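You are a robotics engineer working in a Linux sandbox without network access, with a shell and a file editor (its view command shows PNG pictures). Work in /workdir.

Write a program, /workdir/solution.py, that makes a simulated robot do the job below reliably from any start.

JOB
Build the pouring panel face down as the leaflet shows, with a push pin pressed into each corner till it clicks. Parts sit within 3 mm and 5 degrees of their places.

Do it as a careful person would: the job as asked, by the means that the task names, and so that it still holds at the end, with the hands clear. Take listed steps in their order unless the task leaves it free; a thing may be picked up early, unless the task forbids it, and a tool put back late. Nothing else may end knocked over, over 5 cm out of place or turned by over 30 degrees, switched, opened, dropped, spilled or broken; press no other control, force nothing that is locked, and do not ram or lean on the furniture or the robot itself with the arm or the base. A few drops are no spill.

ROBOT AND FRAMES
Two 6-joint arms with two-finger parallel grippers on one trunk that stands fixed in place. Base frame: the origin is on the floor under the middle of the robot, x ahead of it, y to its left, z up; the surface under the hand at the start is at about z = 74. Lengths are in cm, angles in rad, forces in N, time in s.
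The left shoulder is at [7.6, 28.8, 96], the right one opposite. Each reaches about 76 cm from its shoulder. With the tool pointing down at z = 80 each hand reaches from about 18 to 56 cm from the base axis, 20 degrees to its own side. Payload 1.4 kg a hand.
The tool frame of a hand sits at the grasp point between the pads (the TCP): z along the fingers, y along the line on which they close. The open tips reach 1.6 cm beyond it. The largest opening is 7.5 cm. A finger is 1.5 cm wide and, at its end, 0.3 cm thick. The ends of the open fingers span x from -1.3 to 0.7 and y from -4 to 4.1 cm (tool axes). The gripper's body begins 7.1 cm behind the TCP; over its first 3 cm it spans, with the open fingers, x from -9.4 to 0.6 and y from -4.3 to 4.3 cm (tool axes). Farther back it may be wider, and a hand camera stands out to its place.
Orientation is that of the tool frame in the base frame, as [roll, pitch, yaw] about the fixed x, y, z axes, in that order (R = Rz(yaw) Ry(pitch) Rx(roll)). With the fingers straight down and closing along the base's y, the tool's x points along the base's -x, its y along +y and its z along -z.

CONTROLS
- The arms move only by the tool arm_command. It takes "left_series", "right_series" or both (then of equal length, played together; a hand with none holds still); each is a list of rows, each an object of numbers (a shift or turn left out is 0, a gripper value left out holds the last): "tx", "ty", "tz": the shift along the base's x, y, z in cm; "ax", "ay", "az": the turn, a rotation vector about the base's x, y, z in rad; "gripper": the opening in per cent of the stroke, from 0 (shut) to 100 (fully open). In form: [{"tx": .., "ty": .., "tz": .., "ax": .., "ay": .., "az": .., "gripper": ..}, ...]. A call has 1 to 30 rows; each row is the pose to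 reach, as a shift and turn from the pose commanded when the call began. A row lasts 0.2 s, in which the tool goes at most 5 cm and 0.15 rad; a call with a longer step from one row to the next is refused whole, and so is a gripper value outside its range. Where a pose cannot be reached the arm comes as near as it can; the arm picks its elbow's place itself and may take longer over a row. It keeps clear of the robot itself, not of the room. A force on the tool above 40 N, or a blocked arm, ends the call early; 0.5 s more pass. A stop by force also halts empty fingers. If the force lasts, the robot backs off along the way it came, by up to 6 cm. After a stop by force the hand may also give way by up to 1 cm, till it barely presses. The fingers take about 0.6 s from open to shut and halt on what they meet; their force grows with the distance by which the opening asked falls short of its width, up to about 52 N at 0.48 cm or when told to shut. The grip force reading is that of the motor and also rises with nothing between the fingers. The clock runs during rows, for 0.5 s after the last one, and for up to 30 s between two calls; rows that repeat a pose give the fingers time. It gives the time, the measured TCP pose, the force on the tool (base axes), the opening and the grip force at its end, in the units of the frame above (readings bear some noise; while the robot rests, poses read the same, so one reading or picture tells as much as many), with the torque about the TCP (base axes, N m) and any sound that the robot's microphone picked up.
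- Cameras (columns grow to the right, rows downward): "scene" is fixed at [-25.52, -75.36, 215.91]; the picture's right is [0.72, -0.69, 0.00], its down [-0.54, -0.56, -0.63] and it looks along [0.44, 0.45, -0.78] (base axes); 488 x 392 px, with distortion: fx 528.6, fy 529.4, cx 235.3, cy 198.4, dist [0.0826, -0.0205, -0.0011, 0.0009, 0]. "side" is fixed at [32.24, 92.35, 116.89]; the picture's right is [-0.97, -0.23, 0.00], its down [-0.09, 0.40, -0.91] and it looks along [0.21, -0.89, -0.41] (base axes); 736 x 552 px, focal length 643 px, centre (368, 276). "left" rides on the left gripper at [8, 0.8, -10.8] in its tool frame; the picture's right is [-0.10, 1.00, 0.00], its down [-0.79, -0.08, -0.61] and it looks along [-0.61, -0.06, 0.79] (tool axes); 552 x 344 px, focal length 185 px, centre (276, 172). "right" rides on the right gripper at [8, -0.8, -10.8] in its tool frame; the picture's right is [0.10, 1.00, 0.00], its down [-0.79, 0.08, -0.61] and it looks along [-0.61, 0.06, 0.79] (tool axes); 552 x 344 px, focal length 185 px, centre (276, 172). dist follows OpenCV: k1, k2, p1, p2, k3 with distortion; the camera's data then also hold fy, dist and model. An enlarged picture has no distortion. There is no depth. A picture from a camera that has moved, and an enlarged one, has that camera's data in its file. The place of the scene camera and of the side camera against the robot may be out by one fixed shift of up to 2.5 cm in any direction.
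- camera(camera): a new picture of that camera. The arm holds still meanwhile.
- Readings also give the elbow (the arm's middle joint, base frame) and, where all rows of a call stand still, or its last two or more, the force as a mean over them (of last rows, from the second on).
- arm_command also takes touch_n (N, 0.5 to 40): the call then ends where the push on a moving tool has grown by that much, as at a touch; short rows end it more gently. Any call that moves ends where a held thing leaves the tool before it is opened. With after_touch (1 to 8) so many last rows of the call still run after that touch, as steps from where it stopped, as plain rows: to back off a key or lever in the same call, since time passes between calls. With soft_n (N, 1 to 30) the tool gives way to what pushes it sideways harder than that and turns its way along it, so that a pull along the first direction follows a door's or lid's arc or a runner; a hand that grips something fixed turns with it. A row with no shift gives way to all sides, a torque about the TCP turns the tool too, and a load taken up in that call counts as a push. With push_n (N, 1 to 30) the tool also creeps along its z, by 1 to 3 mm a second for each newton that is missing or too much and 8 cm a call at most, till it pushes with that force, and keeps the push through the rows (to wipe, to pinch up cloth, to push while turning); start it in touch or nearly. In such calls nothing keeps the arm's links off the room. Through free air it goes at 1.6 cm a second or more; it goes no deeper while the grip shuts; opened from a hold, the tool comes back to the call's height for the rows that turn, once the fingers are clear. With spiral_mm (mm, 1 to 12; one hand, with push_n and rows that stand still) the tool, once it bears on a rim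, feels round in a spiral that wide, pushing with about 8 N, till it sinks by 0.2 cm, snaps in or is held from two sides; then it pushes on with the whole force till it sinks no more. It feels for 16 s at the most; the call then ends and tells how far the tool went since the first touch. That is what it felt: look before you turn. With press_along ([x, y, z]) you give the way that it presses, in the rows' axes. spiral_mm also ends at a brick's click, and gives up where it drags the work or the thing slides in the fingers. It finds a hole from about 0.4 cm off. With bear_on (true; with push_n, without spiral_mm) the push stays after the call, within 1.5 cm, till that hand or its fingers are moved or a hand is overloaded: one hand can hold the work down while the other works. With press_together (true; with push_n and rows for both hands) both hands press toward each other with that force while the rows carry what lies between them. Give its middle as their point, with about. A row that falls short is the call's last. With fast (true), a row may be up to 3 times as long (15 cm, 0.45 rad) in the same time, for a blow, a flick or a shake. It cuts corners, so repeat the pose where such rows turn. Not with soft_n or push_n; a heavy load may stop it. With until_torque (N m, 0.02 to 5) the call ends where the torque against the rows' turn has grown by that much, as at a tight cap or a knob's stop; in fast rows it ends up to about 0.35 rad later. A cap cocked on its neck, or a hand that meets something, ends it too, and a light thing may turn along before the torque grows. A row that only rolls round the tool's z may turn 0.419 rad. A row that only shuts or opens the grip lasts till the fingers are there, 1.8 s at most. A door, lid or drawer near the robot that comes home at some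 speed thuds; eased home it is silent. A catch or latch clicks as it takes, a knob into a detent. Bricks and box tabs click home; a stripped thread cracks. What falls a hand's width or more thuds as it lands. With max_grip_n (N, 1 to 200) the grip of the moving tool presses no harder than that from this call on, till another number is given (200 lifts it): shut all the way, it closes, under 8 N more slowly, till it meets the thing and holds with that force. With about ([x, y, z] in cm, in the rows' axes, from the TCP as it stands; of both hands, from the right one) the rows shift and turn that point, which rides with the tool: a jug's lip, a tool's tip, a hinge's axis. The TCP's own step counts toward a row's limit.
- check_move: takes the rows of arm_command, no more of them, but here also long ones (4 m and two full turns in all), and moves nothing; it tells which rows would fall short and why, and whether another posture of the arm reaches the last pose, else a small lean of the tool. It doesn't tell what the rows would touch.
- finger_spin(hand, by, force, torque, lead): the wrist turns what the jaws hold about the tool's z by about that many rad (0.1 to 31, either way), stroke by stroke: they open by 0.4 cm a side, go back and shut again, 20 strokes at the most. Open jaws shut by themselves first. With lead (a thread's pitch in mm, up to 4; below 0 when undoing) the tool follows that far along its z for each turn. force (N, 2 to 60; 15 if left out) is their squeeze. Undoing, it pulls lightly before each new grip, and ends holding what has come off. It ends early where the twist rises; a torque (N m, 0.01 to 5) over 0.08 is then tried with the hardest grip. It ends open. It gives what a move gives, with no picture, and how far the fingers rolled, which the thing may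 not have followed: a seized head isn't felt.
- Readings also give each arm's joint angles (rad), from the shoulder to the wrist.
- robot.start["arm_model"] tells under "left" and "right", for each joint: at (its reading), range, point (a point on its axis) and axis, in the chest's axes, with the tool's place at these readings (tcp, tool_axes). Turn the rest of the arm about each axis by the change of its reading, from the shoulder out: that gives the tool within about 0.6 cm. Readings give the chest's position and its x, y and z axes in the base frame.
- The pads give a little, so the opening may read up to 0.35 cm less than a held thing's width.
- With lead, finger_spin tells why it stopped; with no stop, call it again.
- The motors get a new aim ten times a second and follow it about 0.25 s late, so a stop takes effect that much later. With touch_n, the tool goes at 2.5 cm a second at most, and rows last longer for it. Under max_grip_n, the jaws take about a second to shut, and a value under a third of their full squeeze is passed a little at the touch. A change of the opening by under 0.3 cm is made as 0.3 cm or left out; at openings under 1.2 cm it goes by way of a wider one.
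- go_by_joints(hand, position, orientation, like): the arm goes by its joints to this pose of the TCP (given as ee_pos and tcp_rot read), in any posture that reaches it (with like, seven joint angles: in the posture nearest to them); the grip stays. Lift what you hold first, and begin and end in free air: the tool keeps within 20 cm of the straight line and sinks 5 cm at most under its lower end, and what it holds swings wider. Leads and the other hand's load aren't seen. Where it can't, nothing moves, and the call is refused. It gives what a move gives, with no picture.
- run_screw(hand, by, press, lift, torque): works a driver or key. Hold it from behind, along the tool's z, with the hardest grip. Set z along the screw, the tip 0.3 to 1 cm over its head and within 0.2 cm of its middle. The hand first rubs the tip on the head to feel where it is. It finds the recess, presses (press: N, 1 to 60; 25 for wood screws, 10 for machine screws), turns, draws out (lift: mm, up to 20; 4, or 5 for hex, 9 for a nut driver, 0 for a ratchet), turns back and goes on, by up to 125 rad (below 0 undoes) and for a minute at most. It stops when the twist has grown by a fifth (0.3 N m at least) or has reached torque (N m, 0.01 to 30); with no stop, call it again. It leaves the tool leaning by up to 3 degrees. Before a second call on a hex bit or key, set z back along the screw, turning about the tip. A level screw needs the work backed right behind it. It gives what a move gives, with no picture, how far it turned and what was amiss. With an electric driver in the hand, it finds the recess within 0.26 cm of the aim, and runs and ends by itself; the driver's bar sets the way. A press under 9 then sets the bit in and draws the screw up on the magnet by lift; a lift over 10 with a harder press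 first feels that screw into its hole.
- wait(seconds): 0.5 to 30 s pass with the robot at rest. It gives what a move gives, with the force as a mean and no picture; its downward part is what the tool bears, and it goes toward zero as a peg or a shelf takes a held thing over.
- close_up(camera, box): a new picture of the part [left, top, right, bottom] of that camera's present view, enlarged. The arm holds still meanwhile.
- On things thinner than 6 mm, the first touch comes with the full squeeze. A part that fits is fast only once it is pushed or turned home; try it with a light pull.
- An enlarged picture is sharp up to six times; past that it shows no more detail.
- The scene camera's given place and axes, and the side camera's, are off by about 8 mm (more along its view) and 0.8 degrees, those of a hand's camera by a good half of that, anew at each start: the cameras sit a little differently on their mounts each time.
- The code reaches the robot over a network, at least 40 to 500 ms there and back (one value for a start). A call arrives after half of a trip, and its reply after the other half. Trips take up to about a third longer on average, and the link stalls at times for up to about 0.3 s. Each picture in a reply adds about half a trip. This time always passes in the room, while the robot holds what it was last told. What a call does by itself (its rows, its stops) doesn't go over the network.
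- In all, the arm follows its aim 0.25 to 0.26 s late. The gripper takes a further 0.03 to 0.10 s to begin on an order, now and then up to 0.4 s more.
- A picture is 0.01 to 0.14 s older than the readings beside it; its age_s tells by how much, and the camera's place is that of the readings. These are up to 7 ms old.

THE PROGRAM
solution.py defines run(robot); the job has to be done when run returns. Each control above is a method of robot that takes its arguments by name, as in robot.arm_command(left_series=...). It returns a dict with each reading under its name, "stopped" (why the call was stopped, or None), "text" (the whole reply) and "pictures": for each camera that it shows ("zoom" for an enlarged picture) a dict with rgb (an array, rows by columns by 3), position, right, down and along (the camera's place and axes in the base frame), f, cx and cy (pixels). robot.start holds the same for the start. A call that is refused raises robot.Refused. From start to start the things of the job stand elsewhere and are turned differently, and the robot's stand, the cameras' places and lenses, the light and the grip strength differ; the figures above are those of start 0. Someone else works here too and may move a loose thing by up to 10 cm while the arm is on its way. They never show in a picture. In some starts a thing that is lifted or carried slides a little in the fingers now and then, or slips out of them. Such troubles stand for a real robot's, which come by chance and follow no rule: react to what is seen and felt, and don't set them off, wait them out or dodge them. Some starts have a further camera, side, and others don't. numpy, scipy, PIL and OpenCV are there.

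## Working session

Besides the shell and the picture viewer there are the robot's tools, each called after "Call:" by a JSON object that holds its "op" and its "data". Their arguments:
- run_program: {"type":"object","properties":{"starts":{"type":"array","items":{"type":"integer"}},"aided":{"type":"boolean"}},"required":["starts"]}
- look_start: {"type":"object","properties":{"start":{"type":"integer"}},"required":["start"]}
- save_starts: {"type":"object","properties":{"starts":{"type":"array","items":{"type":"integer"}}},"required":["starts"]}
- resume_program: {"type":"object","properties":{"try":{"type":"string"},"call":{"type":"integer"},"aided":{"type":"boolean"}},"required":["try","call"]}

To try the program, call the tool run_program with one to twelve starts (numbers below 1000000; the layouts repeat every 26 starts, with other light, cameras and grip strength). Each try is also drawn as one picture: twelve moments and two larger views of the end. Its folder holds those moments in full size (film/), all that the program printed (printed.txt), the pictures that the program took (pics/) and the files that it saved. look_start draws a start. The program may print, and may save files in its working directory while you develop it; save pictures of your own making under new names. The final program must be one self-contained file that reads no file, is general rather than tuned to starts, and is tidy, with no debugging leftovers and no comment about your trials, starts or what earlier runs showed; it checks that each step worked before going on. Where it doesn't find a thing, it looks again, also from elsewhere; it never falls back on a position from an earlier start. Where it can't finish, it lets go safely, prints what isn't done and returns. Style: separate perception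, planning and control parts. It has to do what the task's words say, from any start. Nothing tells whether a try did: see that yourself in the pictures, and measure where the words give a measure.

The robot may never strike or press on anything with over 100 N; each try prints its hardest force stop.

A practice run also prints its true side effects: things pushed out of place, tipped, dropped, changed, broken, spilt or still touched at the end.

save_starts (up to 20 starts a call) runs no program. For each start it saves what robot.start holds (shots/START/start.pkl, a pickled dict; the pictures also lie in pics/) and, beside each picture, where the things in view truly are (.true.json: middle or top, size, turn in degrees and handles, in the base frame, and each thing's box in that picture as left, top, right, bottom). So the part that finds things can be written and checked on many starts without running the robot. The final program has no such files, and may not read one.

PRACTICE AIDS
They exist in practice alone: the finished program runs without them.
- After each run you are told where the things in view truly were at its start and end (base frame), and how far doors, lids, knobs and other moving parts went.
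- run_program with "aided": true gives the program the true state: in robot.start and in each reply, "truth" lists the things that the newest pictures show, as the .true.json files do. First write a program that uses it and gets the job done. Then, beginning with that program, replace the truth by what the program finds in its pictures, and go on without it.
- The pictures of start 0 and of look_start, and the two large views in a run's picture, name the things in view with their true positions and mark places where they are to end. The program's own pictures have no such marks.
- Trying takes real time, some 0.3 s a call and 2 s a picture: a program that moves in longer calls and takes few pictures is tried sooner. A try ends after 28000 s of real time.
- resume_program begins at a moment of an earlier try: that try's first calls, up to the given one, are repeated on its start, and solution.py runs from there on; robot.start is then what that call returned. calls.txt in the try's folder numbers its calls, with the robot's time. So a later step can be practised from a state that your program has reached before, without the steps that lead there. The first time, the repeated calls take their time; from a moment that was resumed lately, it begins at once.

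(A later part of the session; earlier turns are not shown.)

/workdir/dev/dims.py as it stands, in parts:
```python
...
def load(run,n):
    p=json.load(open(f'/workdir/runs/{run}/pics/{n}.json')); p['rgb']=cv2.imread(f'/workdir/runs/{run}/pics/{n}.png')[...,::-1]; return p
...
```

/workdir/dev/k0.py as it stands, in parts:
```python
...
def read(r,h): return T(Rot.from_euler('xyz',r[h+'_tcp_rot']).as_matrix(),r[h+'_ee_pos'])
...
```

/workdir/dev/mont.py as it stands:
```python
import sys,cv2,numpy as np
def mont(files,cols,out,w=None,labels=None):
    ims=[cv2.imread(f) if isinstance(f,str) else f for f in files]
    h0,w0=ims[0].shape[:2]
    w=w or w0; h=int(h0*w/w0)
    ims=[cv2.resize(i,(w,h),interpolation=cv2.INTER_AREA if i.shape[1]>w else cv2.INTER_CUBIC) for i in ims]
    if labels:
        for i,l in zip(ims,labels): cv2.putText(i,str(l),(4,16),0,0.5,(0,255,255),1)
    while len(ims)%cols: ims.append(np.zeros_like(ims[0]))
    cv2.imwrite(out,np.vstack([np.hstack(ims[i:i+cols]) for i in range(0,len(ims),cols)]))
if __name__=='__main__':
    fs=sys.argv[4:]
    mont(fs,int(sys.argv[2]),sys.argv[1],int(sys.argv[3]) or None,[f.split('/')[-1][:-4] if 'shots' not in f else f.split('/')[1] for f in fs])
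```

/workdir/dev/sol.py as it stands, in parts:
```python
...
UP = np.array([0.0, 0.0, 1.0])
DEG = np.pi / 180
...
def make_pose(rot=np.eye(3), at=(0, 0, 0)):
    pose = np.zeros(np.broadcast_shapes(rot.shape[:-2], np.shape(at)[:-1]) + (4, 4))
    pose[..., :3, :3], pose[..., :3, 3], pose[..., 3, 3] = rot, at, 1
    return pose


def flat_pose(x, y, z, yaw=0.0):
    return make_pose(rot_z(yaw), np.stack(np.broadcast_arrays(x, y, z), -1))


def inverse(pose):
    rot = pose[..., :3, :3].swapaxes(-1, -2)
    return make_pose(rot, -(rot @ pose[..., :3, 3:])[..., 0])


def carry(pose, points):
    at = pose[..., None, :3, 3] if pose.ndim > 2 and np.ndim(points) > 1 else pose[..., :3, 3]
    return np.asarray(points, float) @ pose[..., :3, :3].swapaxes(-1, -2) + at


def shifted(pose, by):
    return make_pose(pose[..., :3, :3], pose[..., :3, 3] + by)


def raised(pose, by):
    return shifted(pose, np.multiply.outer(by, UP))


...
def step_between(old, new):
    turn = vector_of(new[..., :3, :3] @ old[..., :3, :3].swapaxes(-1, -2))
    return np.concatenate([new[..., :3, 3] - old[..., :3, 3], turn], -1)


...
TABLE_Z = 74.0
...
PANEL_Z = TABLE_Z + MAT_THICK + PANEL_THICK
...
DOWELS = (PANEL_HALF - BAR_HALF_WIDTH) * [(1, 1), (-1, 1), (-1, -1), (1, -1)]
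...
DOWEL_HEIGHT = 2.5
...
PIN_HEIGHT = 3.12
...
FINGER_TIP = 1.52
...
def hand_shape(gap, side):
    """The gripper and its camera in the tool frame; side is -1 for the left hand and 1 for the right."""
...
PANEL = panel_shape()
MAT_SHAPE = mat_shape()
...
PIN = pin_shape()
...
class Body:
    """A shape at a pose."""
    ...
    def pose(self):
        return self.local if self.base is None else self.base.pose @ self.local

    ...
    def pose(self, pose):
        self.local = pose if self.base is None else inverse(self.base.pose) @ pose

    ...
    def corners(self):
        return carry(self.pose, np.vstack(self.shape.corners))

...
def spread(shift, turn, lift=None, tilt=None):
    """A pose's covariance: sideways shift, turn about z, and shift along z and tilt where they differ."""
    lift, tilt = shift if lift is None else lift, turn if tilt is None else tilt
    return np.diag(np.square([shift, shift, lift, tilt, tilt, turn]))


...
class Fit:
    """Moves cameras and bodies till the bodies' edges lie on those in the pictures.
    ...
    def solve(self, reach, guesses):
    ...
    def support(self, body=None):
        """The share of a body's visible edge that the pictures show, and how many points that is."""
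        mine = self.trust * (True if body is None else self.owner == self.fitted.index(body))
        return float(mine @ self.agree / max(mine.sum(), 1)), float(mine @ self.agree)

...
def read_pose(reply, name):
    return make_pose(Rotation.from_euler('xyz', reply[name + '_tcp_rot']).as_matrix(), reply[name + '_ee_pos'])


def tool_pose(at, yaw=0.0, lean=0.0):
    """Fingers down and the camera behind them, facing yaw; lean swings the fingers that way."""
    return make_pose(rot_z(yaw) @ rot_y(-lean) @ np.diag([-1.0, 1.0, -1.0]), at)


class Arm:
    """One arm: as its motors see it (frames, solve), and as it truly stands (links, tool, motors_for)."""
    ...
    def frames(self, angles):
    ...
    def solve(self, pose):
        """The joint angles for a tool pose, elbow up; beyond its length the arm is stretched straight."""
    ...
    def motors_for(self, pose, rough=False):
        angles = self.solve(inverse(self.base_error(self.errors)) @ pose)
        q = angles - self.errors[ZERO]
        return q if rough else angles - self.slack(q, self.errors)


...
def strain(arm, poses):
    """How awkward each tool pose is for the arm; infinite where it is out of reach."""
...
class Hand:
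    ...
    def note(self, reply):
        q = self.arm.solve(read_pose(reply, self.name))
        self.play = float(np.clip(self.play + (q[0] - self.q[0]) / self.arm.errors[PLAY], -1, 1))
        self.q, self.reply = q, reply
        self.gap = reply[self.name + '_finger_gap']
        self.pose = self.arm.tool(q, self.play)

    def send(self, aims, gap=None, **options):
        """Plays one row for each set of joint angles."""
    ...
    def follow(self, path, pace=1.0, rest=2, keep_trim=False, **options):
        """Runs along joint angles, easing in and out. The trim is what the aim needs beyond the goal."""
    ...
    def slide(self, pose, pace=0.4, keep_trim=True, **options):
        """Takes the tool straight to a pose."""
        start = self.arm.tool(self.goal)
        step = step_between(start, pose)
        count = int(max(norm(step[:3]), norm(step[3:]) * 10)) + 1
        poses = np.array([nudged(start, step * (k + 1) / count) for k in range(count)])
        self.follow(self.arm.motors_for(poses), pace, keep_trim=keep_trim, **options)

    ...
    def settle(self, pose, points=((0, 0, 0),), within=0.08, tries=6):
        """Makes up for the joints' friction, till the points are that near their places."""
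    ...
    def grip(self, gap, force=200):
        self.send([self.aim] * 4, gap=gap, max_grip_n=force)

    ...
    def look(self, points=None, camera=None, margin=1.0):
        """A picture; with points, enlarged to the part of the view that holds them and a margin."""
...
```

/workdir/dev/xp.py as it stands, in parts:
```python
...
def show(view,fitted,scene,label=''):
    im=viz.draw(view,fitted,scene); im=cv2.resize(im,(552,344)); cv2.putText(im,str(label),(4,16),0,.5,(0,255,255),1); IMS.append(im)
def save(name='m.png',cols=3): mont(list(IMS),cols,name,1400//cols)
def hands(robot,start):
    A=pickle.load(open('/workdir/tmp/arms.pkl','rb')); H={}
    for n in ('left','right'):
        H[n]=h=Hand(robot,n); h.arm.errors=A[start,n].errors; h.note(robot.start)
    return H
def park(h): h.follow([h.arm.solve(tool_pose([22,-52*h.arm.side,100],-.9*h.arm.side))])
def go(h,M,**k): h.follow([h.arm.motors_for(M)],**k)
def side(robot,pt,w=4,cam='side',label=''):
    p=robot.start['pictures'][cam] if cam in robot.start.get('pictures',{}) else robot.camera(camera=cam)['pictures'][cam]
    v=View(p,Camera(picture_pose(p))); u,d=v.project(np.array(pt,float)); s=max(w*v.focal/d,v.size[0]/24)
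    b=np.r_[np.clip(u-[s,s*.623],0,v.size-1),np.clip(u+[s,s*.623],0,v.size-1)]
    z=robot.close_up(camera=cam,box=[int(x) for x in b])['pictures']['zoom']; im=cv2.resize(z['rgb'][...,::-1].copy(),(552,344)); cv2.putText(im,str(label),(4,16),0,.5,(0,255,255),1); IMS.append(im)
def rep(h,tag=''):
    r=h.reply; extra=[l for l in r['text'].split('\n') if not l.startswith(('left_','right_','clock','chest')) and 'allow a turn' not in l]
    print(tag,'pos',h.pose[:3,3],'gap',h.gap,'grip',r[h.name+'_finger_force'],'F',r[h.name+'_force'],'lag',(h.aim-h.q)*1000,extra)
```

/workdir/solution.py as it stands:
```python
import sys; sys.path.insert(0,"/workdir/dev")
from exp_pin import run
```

Call:
{"op": "run_program", "data": {"starts": [1]}}

```text
start 1: the program ran to its end; ended at 114 s after 73 calls; force stops 0; side effects: none; picture: runs/011_start1/film.png
truly, at the start (base frame, cm): long bar middle [48.4, 22.4, 75.0], turned -1.0 degrees; short bar middle [46.9, -17.4, 75.0], turned 0.0 degrees; long bar middle [51.5, 27.5, 75.0], turned 4.0 degrees; short bar middle [45.7, -40.9, 75.0], turned 173.0 degrees; corner block middle [33.3, 48.3, 74.9], turned 162.0 degrees; corner block middle [42.6, 38.5, 74.9], turned 29.0 degrees; corner block middle [36.9, -29.3, 74.9], turned -94.0 degrees; corner block middle [46.3, -23.4, 74.9], turned 91.0 degrees; blue push pin middle [64.7, -9.6, 75.2], turned 160.0 degrees; blue push pin middle [31.9, -20.0, 75.2], turned 172.0 degrees; blue push pin middle [55.0, -26.6, 75.2], turned -48.0 degrees; blue push pin middle [65.9, -35.1, 75.2], turned 6.0 degrees; birch panel middle [47.0, 2.0, 75.9], turned -90.0 degrees
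truly, at the end (base frame, cm): long bar middle [48.4, 22.4, 75.0], turned -1.0 degrees; short bar middle [46.9, -17.4, 75.0], turned 0.0 degrees; long bar middle [51.5, 27.5, 75.0], turned 4.0 degrees; short bar middle [45.7, -40.9, 75.0], turned 173.0 degrees; corner block middle [33.3, 48.3, 74.9], turned 162.0 degrees; corner block middle [42.6, 38.5, 74.9], turned 29.0 degrees; corner block middle [36.9, -29.3, 74.9], turned -94.0 degrees; corner block middle [46.3, -23.4, 74.9], turned 91.0 degrees; blue push pin middle [64.7, -9.6, 75.2], turned 160.0 degrees; blue push pin middle [37.4, -9.3, 79.0], turned 173.0 degrees; blue push pin middle [55.0, -26.6, 75.2], turned -48.0 degrees; blue push pin middle [65.9, -35.1, 75.2], turned 6.0 degrees; birch panel middle [46.9, 2.0, 75.9], turned -91.0 degrees
9] gap 1.86 grip 27.3 F [-0.6, -2.3, 1.6] lag [ 3.84  9.51 -0.82 -8.07  5.61  0.  ] []
-0.6 [[ 0.1   0.02 -0.23]]
 pos [37.28 -9.49 81.42] gap 1.86 grip 26.3 F [-1.2, -1.7, 3.1] lag [  3.49  14.61   2.36 -18.52   2.97  -2.58] []
in -0.6 support [ 0.28 39.11] head in tool [-0.16 -0.04  0.77] axis [-0.86 -0.01 -0.51] -59.3 sd [0.39 0.07 0.11 0.29 0.62 2.85]
-0.9 [[ 0.27 -0.   -0.29]]
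 pos [37.41 -9.51 81.35] gap 1.86 grip 26.9 F [-1.4, -0.7, 4.8] lag [  3.38  18.82   1.34 -13.02  -4.55  -0.54] []
-1.2 [[ 0.47  0.04 -0.32]]
 pos [37.57 -9.47 81.32] gap 1.86 grip 26.9 F [-1.5, -1.9, 4.8] lag [  2.85  22.55   3.59 -10.69 -12.98  -0.58] []
in -1.2 support [ 0.28 38.11] head in tool [-0.17 -0.02  0.69] axis [-0.88 -0.01 -0.47] -61.9 sd [0.47 0.08 0.14 0.34 0.96 2.85]
-1.8 [[ 0.89  0.1  -0.43]]
 pos [37.89 -9.43 81.18] gap 1.86 grip 26.7 F [-2.4, -1.3, 5.6] lag [  1.34  25.8    4.36   5.96 -31.78   1.37] []
-2.4 [[ 1.26  0.16 -0.61]]
 pos [38.19 -9.37 80.98] gap 1.86 grip 26.7 F [-1.3, -1.9, 7.3] lag [  2.57  29.34   7.64  14.94 -44.89   3.19] []
in -2.4 support [ 0.23 36.86] head in tool [-0.51 -0.08  0.93] axis [-0.92 -0.03 -0.39] -66.9 sd [0.45 0.09 0.05 0.53 0.25 2.84]
open pos [38.29 -9.42 81.09] gap 3.95 grip 0.1 F [0.4, -1.0, -0.6] lag [  3.1   28.32   8.2   20.75 -52.86   4.91] ["right hand out of reach, approached as far as the arm can: row 1 (row 1: the arm can't take that pose from this posture; short by 0.0 cm and 0.07 rad)"]
(0.4929025027283345, 112.38177062206027) [ 0.54 -0.05  0.65] [ 0.2  -0.05  0.98]
press 0.5 pos [39.34 -9.7  82.8 ] gap 0.0 grip 43.9 F [-1.5, -1.8, 0.6] lag [-18.3   58.8  -67.67  59.82 -51.49 -56.36] []
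press 1 pos [39.56 -9.57 82.74] gap 0.0 grip 43.7 F [1.7, 0.6, 4.1] lag [-17.72  67.44 -61.85  57.53 -50.71 -56.42] []
press 1.5 pos [39.92 -9.43 82.6 ] gap 0.0 grip 43.9 F [-0.6, -0.3, 4.0] lag [-16.76  71.37 -51.22  56.39 -51.76 -54.99] []
press 2 pos [40.31 -9.26 82.33] gap 0.0 grip 43.4 F [-0.4, 0.5, 5.3] lag [-15.59  77.23 -48.81  67.05 -51.39 -55.03] []
press 3 pos [40.87 -9.03 81.89] gap 0.0 grip 43.9 F [1.0, 0.1, 6.6] lag [-13.49  90.58 -44.47  76.73 -50.66 -55.49] []
press 4 pos [41.04 -8.96 81.67] gap 0.0 grip 44.2 F [1.5, -1.1, 11.6] lag [-15.05 105.44 -35.75  60.63 -51.91 -56.58] []
press 5 pos [39.81 -9.74 78.13] gap 0.0 grip 44.2 F [-0.7, -0.9, 1.5] lag [-11.55  53.72 -63.48  71.89 -52.34 -54.3 ] []
press 6 pos [39.85 -9.71 77.33] gap 0.0 grip 43.6 F [1.4, 0.1, 1.1] lag [-11.92  58.44 -62.61  69.02 -51.68 -54.57] []
```

```bash
cd /workdir; cut -c1-200 runs/011_start1/printed.txt | head -24
```

```text
(0.5211926285901186, 83.9120132030091) [ 31.84 -19.92  74.92]
above pos [ 31.51 -17.7   77.04] gap 4.48 grip 0.0 F [0.9, 0.6, 1.4] lag [ 2.92 13.32 -0.62  0.23  6.27  0.76] []
(0.5733868311676936, 90.0217324933279) [ 31.88 -19.94  74.93]
[[-0.07 -0.01  0.16]]
False [[-0.05 -0.03  0.13]]
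gripped pos [ 31.61 -17.87  75.63] gap 1.86 grip 27.0 F [0.6, 2.7, 3.3] lag [ -7.1   14.75   5.38 -35.43 -12.12  -5.8 ] []
gripped support [ 0.49 73.57] head in tool [-0.21 -0.03  0.87] axis [-0.84 -0.01 -0.54] -57.2 sd [0.06 0.07 0.26 1.   5.63 0.36]
lifted support [ 0.51 72.33] head in tool [-0.25 -0.03  1.  ] axis [-0.86 -0.01 -0.51] -59.4 sd [0.06 0.06 0.3  0.99 5.62 0.56]
 pos [ 31.67 -17.67  86.35] gap 1.86 grip 27.5 F [-0.4, -0.3, -1.8] lag [ -5.78 -13.64  -4.26   4.32  -7.65  -5.92] []
at 3 support [ 0.3  42.84] head in tool [-0.18 -0.02  0.8 ] axis [-0.85 -0.01 -0.52] -58.7 sd [0.38 0.07 0.12 0.31 0.68 2.85]
panel (0.7385240911603332, 379.6013828564113) [46.91  2.   74.81]
at 0.5 support [ 0.3  43.28] head in tool [-0.18 -0.03  0.81] axis [-0.86 -0.01 -0.51] -59.0 sd [0.36 0.07 0.1  0.28 0.62 2.85]
panel (0.6430641985264836, 320.8890350647153) [46.9   1.98 74.79]
False [[-0.01 -0.1  -0.1 ]]
0 [[0.05 0.   0.18]]
 pos [37.24 -9.51 81.83] gap 1.86 grip 27.5 F [-1.1, -1.3, 2.4] lag [ 3.7   7.91 -1.03 -8.23  5.2  -1.5 ] []
in 0 support [ 0.3  42.52] head in tool [-0.18 -0.02  0.82] axis [-0.86 -0.01 -0.51] -59.3 sd [0.39 0.07 0.1  0.3  0.6  2.85]
-0.3 [[ 0.08  0.03 -0.06]]
 pos [37.26 -9.48 81.59] gap 1.86 grip 27.3 F [-0.6, -2.3, 1.6] lag [ 3.84  9.51 -0.82 -8.07  5.61  0.  ] []
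-0.6 [[ 0.1   0.02 -0.23]]
 pos [37.28 -9.49 81.42] gap 1.86 grip 26.3 F [-1.2, -1.7, 3.1] lag [  3.49  14.61   2.36 -18.52   2.97  -2.58] []
in -0.6 support [ 0.28 39.11] head in tool [-0.16 -0.04  0.77] axis [-0.86 -0.01 -0.51] -59.3 sd [0.39 0.07 0.11 0.29 0.62 2.85]
-0.9 [[ 0.27 -0.   -0.29]]
 pos [37.41 -9.51 81.35] gap 1.86 grip 26.9 F [-1.4, -0.7, 4.8] lag [  3.38  18.82   1.34 -13.02  -4.55  -0.54] []
```

View /workdir/runs/011_start1/m.png

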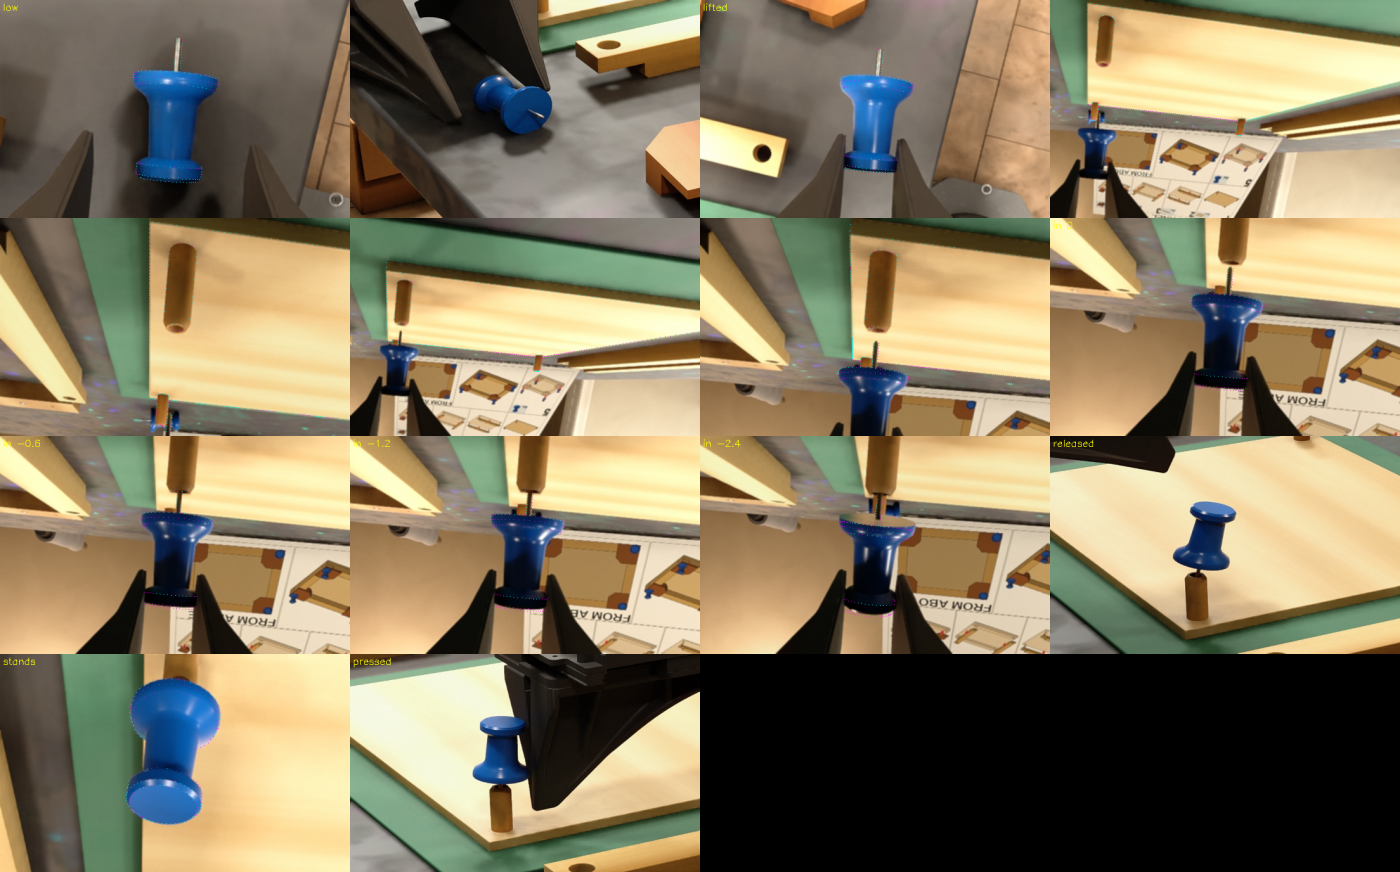

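```bash
cd /workdir; export OMP_NUM_THREADS=1 OPENBLAS_NUM_THREADS=1; cat > tmp/t.py <<'E'
import sys; sys.path.insert(0,'/workdir/dev')
from sol import *
import pickle
np.set_printoptions(suppress=True,linewidth=200,precision=2)
for s in (0,1,8):
  D=pickle.load(open(f'runs/006_start{s}/log.pkl','rb'))
  for h in ('left','right'):
    a=Arm(h,D['start']); L=[e for e in D['log'] if e['h']==h and e['kind']=='go']; E=[];T=[]
    for e in L:
        q=a.solve(read_pose(e['r'],h)); E.append(e['q']-q); J=step_between(a.frames(q)[-1],a.frames(q+1e-4*np.eye(6))[-1])/1e-4
        T.append(J@np.r_[np.array(e['r'][h+'_mean force'])/100,e['r'][h+'_ft_torque']])
    E=np.array(E);T=np.array(T)
    print(s,h,np.array([np.polyfit(E[:,j],T[:,j],1)[0] for j in range(6)]),np.array([np.corrcoef(E[:,j],T[:,j])[0,1] for j in range(6)]))
E
python3 tmp/t.py; cat runs/011_start1/calls.txt | sed -n 52,73p | tr '\n' ';'
```

```text
0 left [ -5.11  19.23 -60.54  18.77  -1.29  -6.85] [-0.12  0.56 -0.58  0.16 -0.13 -0.46]
0 right [-17.59  22.04 -82.57  68.8   -1.98  -4.85] [-0.3   0.59 -0.76  0.56 -0.21 -0.17]
1 left [-18.54   8.5  -87.2   62.33  -0.87  -4.76] [-0.39  0.23 -0.83  0.59 -0.06 -0.3 ]
1 right [-44.55  13.97 -71.03  30.48  -0.    -5.87] [-0.59  0.42 -0.69  0.28 -0.   -0.24]
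8 left [-40.86  12.29 -77.81  32.13   2.38  -7.35] [-0.66  0.38 -0.73  0.3   0.16 -0.44]
8 right [-35.45  20.54 -99.98  34.06  -0.95  -7.95] [-0.36  0.46 -0.79  0.25 -0.09 -0.33]
52 78.4 s close_up;53 80.5 s arm_command;54 83.6 s arm_command;55 83.9 s close_up;56 87.6 s arm_command;57 88.0 s close_up;58 91.3 s arm_command;59 92.8 s arm_command;60 94.2 s arm_command;61 95.7 s arm_command;62 97.2 s arm_command;63 98.6 s arm_command;64 100.1 s arm_command;65 101.6 s arm_command;66 103.1 s arm_command;67 104.5 s arm_command;68 106.0 s arm_command;69 107.5 s arm_command;70 109.0 s arm_command;71 110.4 s arm_command;72 110.8 s close_up;73 114.1 s arm_command;
```

```bash
cd /workdir; cat > dev/exp_press.py <<'E'
from xp import *
def jac(h): return step_between(h.arm.frames(h.q)[-1],h.arm.frames(h.q+1e-4*np.eye(6))[-1])/1e-4
def run(robot):
    H=hands(robot,1); park(H['left']); h=H['right']; KP=np.array([80,80,80,40,10,10.])
    def sync(M):
        q=h.arm.motors_for(M); P=h.arm.frames(q)[-1]
        h.note(robot.go_by_joints(hand=h.name,position=list(map(float,P[:3,3])),orientation=list(map(float,Rotation.from_matrix(P[:3,:3]).as_euler('xyz'))),like=list(map(float,np.insert(q,2,0))))); h.aim=h.goal=q
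    def line(tag):
        r=h.reply; tau=jac(h)@np.r_[np.array(r.get('right_mean force',r['right_force']))/100,r['right_ft_torque']]
        extra=[l[:150] for l in r['text'].split('\n') if not l.startswith(('left_','right_','clock','chest')) and 'allow a turn' not in l]
        print(tag,h.pose[:3,3],np.array(r['right_force']),'lag',((h.aim-h.q)*1000).round(),'tau',tau,extra)
    for yaw,lean,xy in ((0,0,(45,0)),(1.2,45*DEG,(47,5))):
        M=tool_pose([0,0,0],yaw,lean); M=shifted(M,[*xy,PANEL_Z-carry(M,hand_shape(0.,1).skin)[:,2].min()])
        go(h,raised(M,8),gap=0); h.slide(raised(M,.3)); h.settle(raised(M,.3)); h.slide(raised(M,-.5)); line('touch'); a0=h.aim
        tip=carry(inverse(M),[*xy,PANEL_Z]); J=jac(h); q0=h.q
        for F in (4,8,14,20,28):
            h.follow([q0+J@np.r_[0,0,-F/100,0,0,0]/KP],.3,rest=3); line(f'JT {F}')
        h.send([h.aim]*3); line('still')
        h.follow([a0],.4); line('back'); sync(raised(M,2)); h.slide(raised(M,-.3)); line('touch')
        for F in (10,25):
            t=h.reply['clock']; h.send([h.aim]*15,push_n=F,press_along=[0,0,-1]); line(f'push {F} {h.reply["clock"]-t:.1f}s')
        h.send([h.aim]*3); line('still')
        h.slide(raised(M,4),keep_trim=False); line('up'); sync(raised(M,8))
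E
echo 'import sys; sys.path.insert(0,"/workdir/dev")
from exp_press import run' > solution.py
```

```text
(no output)
```

Call:
{"op": "run_program", "data": {"starts": [1]}}

```text
start 1: the program crashed; ended at 71 s after 31 calls; force stops 0; side effects: none; picture: runs/012_start1/film.png
truly, at the start (base frame, cm): long bar middle [48.4, 22.4, 75.0], turned -1.0 degrees; short bar middle [46.9, -17.4, 75.0], turned 0.0 degrees; long bar middle [51.5, 27.5, 75.0], turned 4.0 degrees; short bar middle [45.7, -40.9, 75.0], turned 173.0 degrees; corner block middle [33.3, 48.3, 74.9], turned 162.0 degrees; corner block middle [42.6, 38.5, 74.9], turned 29.0 degrees; corner block middle [36.9, -29.3, 74.9], turned -94.0 degrees; corner block middle [46.3, -23.4, 74.9], turned 91.0 degrees; blue push pin middle [64.7, -9.6, 75.2], turned 160.0 degrees; blue push pin middle [31.9, -20.0, 75.2], turned 172.0 degrees; blue push pin middle [55.0, -26.6, 75.2], turned -48.0 degrees; blue push pin middle [65.9, -35.1, 75.2], turned 6.0 degrees; birch panel middle [47.0, 2.0, 75.9], turned -90.0 degrees
truly, at the end (base frame, cm): long bar middle [48.4, 22.4, 75.0], turned -1.0 degrees; short bar middle [46.9, -17.4, 75.0], turned 0.0 degrees; long bar middle [51.5, 27.5, 75.0], turned 4.0 degrees; short bar middle [45.7, -40.9, 75.0], turned 173.0 degrees; corner block middle [33.3, 48.3, 74.9], turned 162.0 degrees; corner block middle [42.6, 38.5, 74.9], turned 29.0 degrees; corner block middle [36.9, -29.3, 74.9], turned -94.0 degrees; corner block middle [46.3, -23.4, 74.9], turned 91.0 degrees; blue push pin middle [64.7, -9.6, 75.2], turned 160.0 degrees; blue push pin middle [31.9, -20.0, 75.2], turned 172.0 degrees; blue push pin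 middle [55.0, -26.6, 75.2], turned -48.0 degrees; blue push pin middle [65.9, -35.1, 75.2], turned 6.0 degrees; birch panel middle [47.0, 2.0, 75.9], turned -90.0 degrees; panel leaflet middle [80.8, 13.4, 87.3], turned -82.0 degrees
4.  37.  -1.] tau [-0.13 -8.91 -4.53  0.06 -0.39  0.02] []
JT 28 [44.86 -0.1  75.72] [ 2.9  1.5 24.5] lag [  1. 144.  95. -29.  53.  -2.] tau [ -0.02 -11.85  -5.83   0.32  -0.52  -0.01] []
still [44.86 -0.1  75.72] [ 1.9  1.5 23.5] lag [  1. 144.  95. -29.  53.  -2.] tau [ -0.15 -11.98  -6.03   0.14  -0.47   0.01] []
back [45.09  0.11 76.41] [7.9 5.3 2.1] lag [ 1. 15.  3. -5.  6.  1.] tau [-0.18 -1.66 -1.42 -0.77 -0.    0.1 ] []
touch [45.29  0.24 76.95] [0.6 0.1 1.2] lag [ -1.   9.  18. -11.   1.   1.] tau [ 0.01 -0.64 -0.18  0.2  -0.04 -0.04] []
push 10 3.9s [45.24  0.25 76.23] [-0.9 -1.6 10.3] lag [-0. -3. 12.  4.  4.  1.] tau [-0.16 -3.51 -1.49  0.45 -0.08  0.01] []
push 25 3.9s [45.17  0.39 75.92] [-4.6 -4.8 24.3] lag [  5. -28.  48. -14.  22.   9.] tau [-0.43 -8.02 -2.57  2.19 -0.26 -0.16] []
still [45.18  0.39 75.92] [-3.3 -3.6 23.9] lag [  5. -30.  50. -16.  22.   9.] tau [ -0.49 -10.03  -3.69   2.07  -0.28  -0.14] []
up [45.17  0.39 76.19] [-0.5 -2.4 11.4] lag [   4.  -34. -100.  147.   22.    9.] tau [-0.41 -4.95 -1.89  0.9  -0.17 -0.07] []
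touch [47.14  5.14 76.32] [-2.7 -1.9  2.9] lag [ 3. 19. -7.  7. -3. -4.] tau [-0.01 -0.95  0.37  0.35 -0.15  0.1 ] []
JT 4 [47.24  5.09 76.26] [ 1.1 -0.3  3.3] lag [-0. 25. 16. 16.  5. -2.] tau [-0.26 -2.13 -1.5  -0.6  -0.06 -0.03] []
JT 8 [47.38  5.27 76.16] [-1.7 -1.7  7.5] lag [ 2. 46. 24. 61. 21.  0.] tau [ 0.12 -3.18 -1.3  -0.38 -0.3   0.13] []
JT 14 [47.77  5.52 75.95] [-0.3 -0.9 11.9] lag [ -0.  75.  37. 135.  37.  -1.] tau [-0.19 -5.4  -2.97 -1.2  -0.31  0.07] []
Traceback (most recent call last):
  File "/workdir/dev/exp_press.py", line 17, in run
    h.follow([q0+J@np.r_[0,0,-F/100,0,0,0]/KP],.3,rest=3); line(f'JT {F}')
    ~~~~~~~~^^^^^^^^^^^^^^^^^^^^^^^^^^^^^^^^^^^^^^^^^^^^^
  File "/workdir/dev/sol.py", line 866, in follow
    self.send(np.array([np.interp(times, done, joint) for joint in fine.T]).T, **options)
    ~~~~~~~~~^^^^^^^^^^^^^^^^^^^^^^^^^^^^^^^^^^^^^^^^^^^^^^^^^^^^^^^^^^^^^^^^^^^^^^^^^^^^
  File "/workdir/dev/sol.py", line 851, in send
    raise Trouble(f'the {self.name} arm was stopped: {self.reply["stopped"]}')
sol.Trouble: the right arm was stopped: stopped in row 9 (right hand): the arm was blocked (hand on something outside); the commanded pose is now the measured one
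```

```bash
cd /workdir; cut -c1-330 runs/012_start1/printed.txt | head -16
```

```text
touch [45.1   0.05 76.38] [-6.6 -5.5  2.4] lag [ 1. 15.  2. -5.  4.  1.] tau [-0.39 -2.2  -1.99 -1.19  0.05  0.07] []
JT 4 [45.08  0.05 76.37] [-3.8 -1.8  2.4] lag [ 1. 25.  8. -1.  8. -1.] tau [-0.03 -0.68  0.57  1.26 -0.08 -0.15] []
JT 8 [45.1   0.06 76.26] [5.  3.3 7.8] lag [ 1. 53.  7.  9. 15. -3.] tau [-0.33 -5.02 -3.67 -1.49 -0.07  0.19] []
JT 14 [45.07  0.01 76.16] [-0.4  0.4 12.9] lag [ -0.  75.  46. -12.  24.  -3.] tau [-0.26 -6.43 -3.42 -0.18 -0.21  0.05] []
JT 20 [45.02  0.   76.03] [ 3.1  2.4 17.3] lag [  1. 116.  48.  -4.  37.  -1.] tau [-0.13 -8.91 -4.53  0.06 -0.39  0.02] []
JT 28 [44.86 -0.1  75.72] [ 2.9  1.5 24.5] lag [  1. 144.  95. -29.  53.  -2.] tau [ -0.02 -11.85  -5.83   0.32  -0.52  -0.01] []
still [44.86 -0.1  75.72] [ 1.9  1.5 23.5] lag [  1. 144.  95. -29.  53.  -2.] tau [ -0.15 -11.98  -6.03   0.14  -0.47   0.01] []
back [45.09  0.11 76.41] [7.9 5.3 2.1] lag [ 1. 15.  3. -5.  6.  1.] tau [-0.18 -1.66 -1.42 -0.77 -0.    0.1 ] []
touch [45.29  0.24 76.95] [0.6 0.1 1.2] lag [ -1.   9.  18. -11.   1.   1.] tau [ 0.01 -0.64 -0.18  0.2  -0.04 -0.04] []
push 10 3.9s [45.24  0.25 76.23] [-0.9 -1.6 10.3] lag [-0. -3. 12.  4.  4.  1.] tau [-0.16 -3.51 -1.49  0.45 -0.08  0.01] []
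push 25 3.9s [45.17  0.39 75.92] [-4.6 -4.8 24.3] lag [  5. -28.  48. -14.  22.   9.] tau [-0.43 -8.02 -2.57  2.19 -0.26 -0.16] []
still [45.18  0.39 75.92] [-3.3 -3.6 23.9] lag [  5. -30.  50. -16.  22.   9.] tau [ -0.49 -10.03  -3.69   2.07  -0.28  -0.14] []
up [45.17  0.39 76.19] [-0.5 -2.4 11.4] lag [   4.  -34. -100.  147.   22.    9.] tau [-0.41 -4.95 -1.89  0.9  -0.17 -0.07] []
touch [47.14  5.14 76.32] [-2.7 -1.9  2.9] lag [ 3. 19. -7.  7. -3. -4.] tau [-0.01 -0.95  0.37  0.35 -0.15  0.1 ] []
JT 4 [47.24  5.09 76.26] [ 1.1 -0.3  3.3] lag [-0. 25. 16. 16.  5. -2.] tau [-0.26 -2.13 -1.5  -0.6  -0.06 -0.03] []
JT 8 [47.38  5.27 76.16] [-1.7 -1.7  7.5] lag [ 2. 46. 24. 61. 21.  0.] tau [ 0.12 -3.18 -1.3  -0.38 -0.3   0.13] []
```

```bash
cd /workdir; cat >> dev/xp.py <<'E'
KP=np.array([80,80,75,10,10,10.])
def jac(h): return step_between(h.arm.frames(h.q)[-1],h.arm.frames(h.q+1e-4*np.eye(6))[-1])/1e-4
def lag_for(h,F,at=None):
    r=(np.zeros(3) if at is None else h.pose[:3,:3]@at)/100; F=np.array(F,float)
    return jac(h)@np.r_[F/100,np.cross(r,F)]/KP
def sync(h,M):
    q=h.arm.motors_for(M); P=h.arm.frames(q)[-1]
    h.note(h.robot.go_by_joints(hand=h.name,position=list(map(float,P[:3,3])),orientation=list(map(float,Rotation.from_matrix(P[:3,:3]).as_euler('xyz'))),like=list(map(float,np.insert(q,2,0))))); h.aim=h.goal=q
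def ok(h,M):
    assert np.isfinite(strain(h.arm,M)),h.arm.motors_for(M); return M
def inhand(h,pin,scene,cov,label,draw=True):
    v=h.look(pin.corners(),margin=1.5); f=Fit([v],[pin],scene,{pin:cov},reach=30,guesses=100)
    if draw: show(v,[pin],scene,label)
    g=inverse(h.pose)@pin.pose; print(label,'support',np.array(f.support()),'head in tool',carry(g,[0,0,2.85]),'angle',round(np.degrees(np.arctan2(g[0,2],-g[2,2])),1),'root',pin.pose[:3,3],'axis',pin.pose[:3,2]); return g
E
cat > dev/exp_pin2.py <<'E'
from xp import *
def run(robot):
  try:
    H=hands(robot,1); h=H['right']; h.aim=h.goal=h.q
    panel=Body(PANEL,flat_pose(46.9,1.98,74.79)); mat=Body(MAT_SHAPE,flat_pose(47,2,TABLE_Z)); top=carry(panel.pose,[*DOWELS[2],DOWEL_HEIGHT])
    pin=Body(PIN,make_pose(at=top+[0,0,.9])); scene=[panel,mat,pin]
    h.grip(4); rep(h,'open'); h.slide(shifted(h.pose,-4*h.pose[:3,2]+3*UP),keep_trim=False)
    go(h,tool_pose(top+[0,0,9],0,0),gap=.9); sync(h,tool_pose(top+[0,0,8],0,0))
    inhand(h,pin,scene,spread(.3,.15),'stands'); side(robot,pin.middle,5,label='released')
    head=carry(pin.pose,[0,0,PIN_HEIGHT]); M=tool_pose(head+[.14,0,FINGER_TIP]); h.slide(raised(M,.4)); h.settle(raised(M,.4)); h.slide(raised(M,-.4)); rep(h,'touch')
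    M=tool_pose(np.r_[top[:2]+[.14,0],h.pose[2,3]])
    for F in (3,6,9,12,15,18,21,25,30):
        M[2,3]=h.pose[2,3]; q0=h.arm.motors_for(M)
        h.follow([q0+lag_for(h,[0,0,-F])],.3,rest=3); rep(h,f'F {F}')
        if F%6==0: side(robot,pin.middle,5,label=F)
    h.follow([h.q],.4); h.slide(raised(M,4),keep_trim=False); side(robot,pin.middle,5,label='end'); inhand(h,pin,scene,spread(.5,.15),'end')
  finally: save(cols=4)
E
echo 'import sys; sys.path.insert(0,"/workdir/dev")
from exp_pin2 import run' > solution.py; cat runs/011_start1/calls.txt | sed -n 38,52p | tr '\n' ';'; ls runs/011_start1/pics | grep png | tr '\n' ' '
```

```text
38 61.6 s arm_command;39 63.1 s arm_command;40 64.5 s arm_command;41 66.0 s arm_command;42 67.5 s arm_command;43 67.9 s close_up;44 69.5 s arm_command;45 71.0 s arm_command;46 71.4 s close_up;47 73.0 s arm_command;48 74.5 s arm_command;49 74.9 s close_up;50 76.6 s arm_command;51 78.0 s arm_command;52 78.4 s close_up;000_left.png 000_right.png 000_scene.png 000_side.png 004_zoom.png 009_zoom.png 018_zoom.png 021_zoom.png 023_zoom.png 032_zoom.png 033_zoom.png 034_zoom.png 039_zoom.png 040_zoom.png 041_zoom.png 052_zoom.png 056_zoom.png 059_zoom.png 063_zoom.png 067_zoom.png 070_zoom.png 089_zoom.png 
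```

```bash
cd /workdir; python3 - <<'E'
s=open('dev/xp.py').read()
s=s.replace('''H={}
''','''H={}
    base=pickle.load(open(f'/workdir/shots/{start}/start.pkl','rb')); now=robot.start; robot.start=base
''').replace("h.note(robot.start)","h.note(now); h.aim=h.goal=h.q")
open('dev/xp.py','w').write(s)
E
```

```text
(no output)
```

Call:
{"op": "resume_program", "data": {"try": "011_start1", "call": 47}}

```text
start 1: the program ran to its end; ended at 112 s after 26 calls; force stops 0; side effects: none; picture: runs/013_start1/film.png
truly, at the start (base frame, cm): long bar middle [48.4, 22.4, 75.0], turned -1.0 degrees; short bar middle [46.9, -17.4, 75.0], turned 0.0 degrees; long bar middle [51.5, 27.5, 75.0], turned 4.0 degrees; short bar middle [45.7, -40.9, 75.0], turned 173.0 degrees; corner block middle [33.3, 48.3, 74.9], turned 162.0 degrees; corner block middle [42.6, 38.5, 74.9], turned 29.0 degrees; corner block middle [36.9, -29.3, 74.9], turned -94.0 degrees; corner block middle [46.3, -23.4, 74.9], turned 91.0 degrees; blue push pin middle [64.7, -9.6, 75.2], turned 160.0 degrees; blue push pin middle [31.9, -20.0, 75.2], turned 172.0 degrees; blue push pin middle [55.0, -26.6, 75.2], turned -48.0 degrees; blue push pin middle [65.9, -35.1, 75.2], turned 6.0 degrees; birch panel middle [47.0, 2.0, 75.9], turned -90.0 degrees
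truly, at the end (base frame, cm): long bar middle [48.4, 22.4, 75.0], turned -1.0 degrees; short bar middle [46.9, -17.4, 75.0], turned 0.0 degrees; long bar middle [51.5, 27.5, 75.0], turned 4.0 degrees; short bar middle [45.7, -40.9, 75.0], turned 173.0 degrees; corner block middle [33.3, 48.3, 74.9], turned 162.0 degrees; corner block middle [42.6, 38.5, 74.9], turned 29.0 degrees; corner block middle [36.9, -29.3, 74.9], turned -94.0 degrees; corner block middle [46.3, -23.4, 74.9], turned 91.0 degrees; blue push pin middle [64.7, -9.6, 75.2], turned 160.0 degrees; blue push pin middle [38.0, -9.5, 78.4], turned 166.0 degrees; blue push pin middle [55.0, -26.6, 75.2], turned -48.0 degrees; blue push pin middle [65.9, -35.1, 75.2], turned 6.0 degrees; birch panel middle [47.0, 2.0, 75.9], turned -90.0 degrees
open pos [37.41 -9.48 81.1 ] gap 3.95 grip 0.0 F [0.1, -1.1, 2.5] lag [ -2.65 -14.17   0.86  11.74  -4.86   3.38] []
stands support [  0.51 109.68] head in tool [-0.51 -0.42  4.75] angle -2.3 root [38.31 -9.57 78.02] axis [ 0.03 -0.06  1.  ]
touch pos [38.65 -9.6  82.91] gap 0.95 grip 0.5 F [-0.6, -0.3, 3.2] lag [-2.1  22.71  5.83 -8.25  4.44 -1.84] []
F 3 pos [38.35 -9.54 82.89] gap 0.95 grip 0.4 F [4.2, 2.0, 3.9] lag [  2.94   6.38  19.53 -11.17   9.13   1.93] []
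F 6 pos [38.27 -9.6  82.58] gap 0.95 grip 0.1 F [0.3, -1.4, 4.6] lag [ 2.77 20.72 14.23 -6.14 13.07  2.1 ] []
F 9 pos [38.29 -9.59 82.47] gap 0.95 grip 0.3 F [2.7, 2.2, 10.2] lag [  2.76  37.57  26.01 -20.73  17.25   0.34] []
F 12 pos [38.26 -9.61 82.34] gap 0.95 grip 0.4 F [-0.1, -0.4, 11.1] lag [  2.81  52.06  31.48 -27.22  22.12   0.62] []
F 15 pos [38.23 -9.62 82.25] gap 0.95 grip 0.5 F [2.2, 0.3, 15.5] lag [  3.2   67.42  38.22 -36.21  27.02   1.24] []
F 18 pos [38.22 -9.6  81.91] gap 0.95 grip 0.4 F [0.8, -0.8, 15.4] lag [  2.13  76.8   42.48 -36.86  31.86   0.4 ] []
F 21 pos [38.18 -9.61 81.74] gap 0.95 grip 0.3 F [3.0, 0.5, 20.5] lag [  1.42  96.02  48.39 -47.41  35.71  -0.03] []
F 25 pos [38.13 -9.62 81.63] gap 0.95 grip 0.2 F [0.3, 0.4, 24.8] lag [  2.95 115.25  59.39 -60.96  42.94   0.76] []
F 30 pos [37.95 -9.73 81.41] gap 0.95 grip 0.5 F [0.0, -0.9, 28.5] lag [  3.7  135.67  69.57 -79.86  51.06   0.66] []
end support [  0.54 118.85] head in tool [-0.34  0.32  4.94] angle 2.4 root [38.21 -9.46 77.15] axis [-0.02 -0.    1.  ]
```

```bash
cd /workdir; d=$(ls -d runs/013*); cut -c1-250 $d/printed.txt | head -5; cp $d/m.png tmp/a.png
```

```text
open pos [37.41 -9.48 81.1 ] gap 3.95 grip 0.0 F [0.1, -1.1, 2.5] lag [ -2.65 -14.17   0.86  11.74  -4.86   3.38] []
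stands support [  0.51 109.68] head in tool [-0.51 -0.42  4.75] angle -2.3 root [38.31 -9.57 78.02] axis [ 0.03 -0.06  1.  ]
touch pos [38.65 -9.6  82.91] gap 0.95 grip 0.5 F [-0.6, -0.3, 3.2] lag [-2.1  22.71  5.83 -8.25  4.44 -1.84] []
F 3 pos [38.35 -9.54 82.89] gap 0.95 grip 0.4 F [4.2, 2.0, 3.9] lag [  2.94   6.38  19.53 -11.17   9.13   1.93] []
F 6 pos [38.27 -9.6  82.58] gap 0.95 grip 0.1 F [0.3, -1.4, 4.6] lag [ 2.77 20.72 14.23 -6.14 13.07  2.1 ] []
```

View /workdir/tmp/a.png

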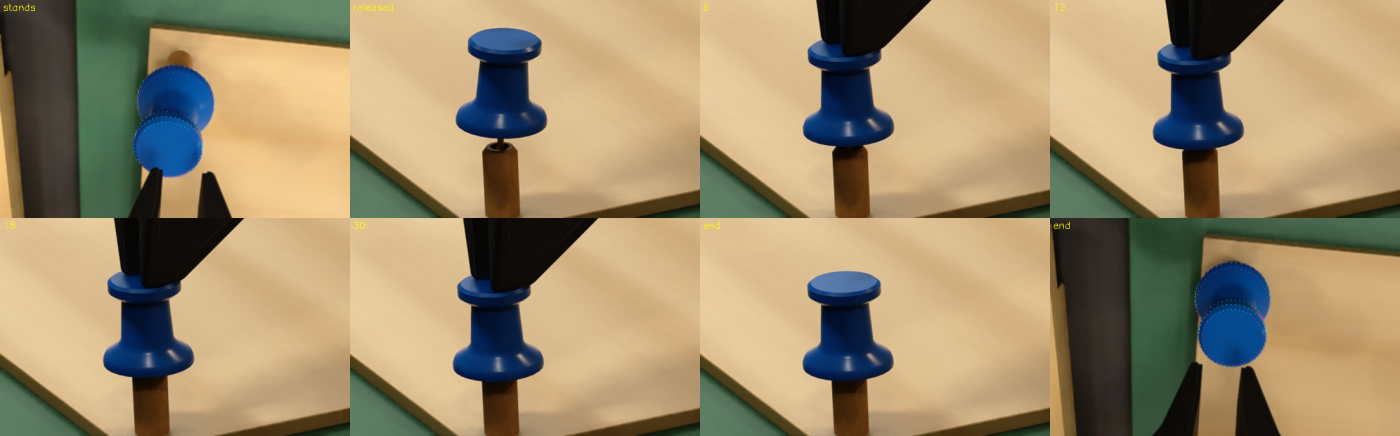

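```bash
cd /workdir; python3 - <<'E'
s=open('dev/exp_pin2.py').read()
s=s.replace("rep(h,f'F {F}')\n        if F%6==0: side(robot,pin.middle,5,label=F)","print(F,h.pose[2,3].round(2),[k for k in h.reply if not k.startswith(('left','right'))],repr(h.reply['text'][-150:]))\n        if F==18: print(h.reply['text'])")
s=s.replace("  finally:","""    M=tool_pose(carry(pin.pose,[0,0,2.85])+[.1,0,.3]); h.grip(4); h.slide(M); h.settle(M); h.grip(0,20); rep(h,'grip'); q0=h.q
    for F in (2,4,6,8,10,14):
        h.follow([q0+lag_for(h,[0,0,F])],.3,rest=3); rep(h,f'pull {F}')
    side(robot,pin.middle,5,label='pulled')
  finally:""")
open('dev/exp_pin2.py','w').write(s)
E
```

```text
(no output)
```

Call:
{"op": "resume_program", "data": {"try": "011_start1", "call": 47}}

```text
start 1: the program ran to its end; ended at 137 s after 38 calls; force stops 0; side effects: pp pin1 is still touched; picture: runs/014_start1/film.png
truly, at the start (base frame, cm): long bar middle [48.4, 22.4, 75.0], turned -1.0 degrees; short bar middle [46.9, -17.4, 75.0], turned 0.0 degrees; long bar middle [51.5, 27.5, 75.0], turned 4.0 degrees; short bar middle [45.7, -40.9, 75.0], turned 173.0 degrees; corner block middle [33.3, 48.3, 74.9], turned 162.0 degrees; corner block middle [42.6, 38.5, 74.9], turned 29.0 degrees; corner block middle [36.9, -29.3, 74.9], turned -94.0 degrees; corner block middle [46.3, -23.4, 74.9], turned 91.0 degrees; blue push pin middle [64.7, -9.6, 75.2], turned 160.0 degrees; blue push pin middle [31.9, -20.0, 75.2], turned 172.0 degrees; blue push pin middle [55.0, -26.6, 75.2], turned -48.0 degrees; blue push pin middle [65.9, -35.1, 75.2], turned 6.0 degrees; birch panel middle [47.0, 2.0, 75.9], turned -90.0 degrees
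truly, at the end (base frame, cm): long bar middle [48.4, 22.4, 75.0], turned -1.0 degrees; short bar middle [46.9, -17.4, 75.0], turned 0.0 degrees; long bar middle [51.5, 27.5, 75.0], turned 4.0 degrees; short bar middle [45.7, -40.9, 75.0], turned 173.0 degrees; corner block middle [33.3, 48.3, 74.9], turned 162.0 degrees; corner block middle [42.6, 38.5, 74.9], turned 29.0 degrees; corner block middle [36.9, -29.3, 74.9], turned -94.0 degrees; corner block middle [46.3, -23.4, 74.9], turned 91.0 degrees; blue push pin middle [64.7, -9.6, 75.2], turned 160.0 degrees; blue push pin middle [38.3, -9.3, 80.4], turned 165.0 degrees; blue push pin middle [55.0, -26.6, 75.2], turned -48.0 degrees; blue push pin middle [65.9, -35.1, 75.2], turned 6.0 degrees; birch panel middle [47.2, 2.1, 76.9], turned -90.0 degrees
left_ee_pos: [21.95, 52.14, 100.0]
left_tcp_rot: [3.14, 0.005, -2.248]
left_force: [0.6, -1.1, 0.0]
left_mean force: [-0.34, -0.36, -0.01]
left_ft_torque: [0.03, -0.01, -0.01]
left_finger_gap: 7.49
left_finger_force: 0.0
left_joint angles: [-0.939, 0.168, 0.0, 1.564, 1.405, 1.573, -0.045]
left_elbow: [9.81, 35.2, 121.99]
right_ee_pos: [38.27, -9.11, 82.16]
right_tcp_rot: [-3.124, 0.056, 3.105]
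right_force: [-0.2, -0.1, 16.3]
right_mean force: [1.12, 0.15, 17.34]
right_ft_torque: [0.05, 0.07, 0.01]
right_finger_gap: 0.95
right_finger_force: 0.4
right_joint angles: [0.532, 0.661, 0.0, 1.574, 0.867, 1.614, 0.569]
right_elbow: [21.72, -20.69, 116.8]
right joints allow a turn about the tool's z of: [1.396, -2.793]
chest position: [-0.03, 0.0, 95.99]
chest axes: [[1.0, 0.0, 0.0002], [0.0, 1.0, -0.0001], [-0.0002, 0.0001, 1.0]]
21 81.72 ['stopped', 'text', 'clock', 'chest position', 'chest axes', 'heard', 'pictures'] 's z of: [1.396, -2.793]\nchest position: [-0.03, 0.01, 95.99]\nchest axes: [[1.0, 0.0, 0.0002], [0.0, 1.0, -0.0001], [-0.0002, 0.0001, 1.0]]\nheard: snap'
25 81.63 ['stopped', 'text', 'clock', 'chest position', 'chest axes', 'pictures'] "ut the tool's z of: [1.396, -2.793]\nchest position: [-0.03, 0.01, 95.99]\nchest axes: [[1.0, 0.0, 0.0003], [0.0, 1.0, -0.0001], [-0.0003, 0.0001, 1.0]]"
30 81.39 ['stopped', 'text', 'clock', 'chest position', 'chest axes', 'pictures'] "ut the tool's z of: [1.396, -2.793]\nchest position: [-0.04, 0.01, 95.99]\nchest axes: [[1.0, 0.0, 0.0003], [0.0, 1.0, -0.0001], [-0.0003, 0.0001, 1.0]]"
end support [  0.54 119.17] head in tool [-0.34  0.27  4.9 ] angle 2.2 root [38.17 -9.48 77.16] axis [-0.02 -0.01  1.  ]
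grip pos [38.2  -9.5  80.19] gap 1.9 grip 15.9 F [-0.2, -0.4, 0.8] lag [-0.09  6.29  0.47  0.24 -0.49 -3.57] []
pull 2 pos [38.18 -9.46 80.24] gap 1.9 grip 16.1 F [-0.3, 0.2, -2.3] lag [ 2.46 -8.9  -3.58  3.38 -0.25  0.26] []
pull 4 pos [38.26 -9.45 80.45] gap 1.9 grip 16.0 F [2.4, 0.9, -3.0] lag [  1.55 -17.73   0.11  -0.95  -5.12   1.11] []
pull 6 pos [38.24 -9.44 80.55] gap 1.9 grip 15.7 F [1.3, 1.2, -3.1] lag [  1.81 -22.31  -8.41   6.39  -7.49  -0.78] []
pull 8 pos [38.28 -9.41 80.99] gap 1.9 grip 16.4 F [1.6, 0.1, -3.7] lag [  2.17 -22.11  -9.97   2.82  -9.74  -0.44] []
pull 10 pos [38.46 -9.31 81.55] gap 1.9 grip 16.3 F [1.7, 0.9, -3.2] lag [  1.3  -19.93  -8.87  -0.23 -13.62  -1.02] []
pull 14 pos [38.53 -9.2  82.28] gap 1.9 grip 16.2 F [-0.5, -0.5, -3.5] lag [  2.15 -23.41 -13.36  -6.22 -15.61   0.14] []
```

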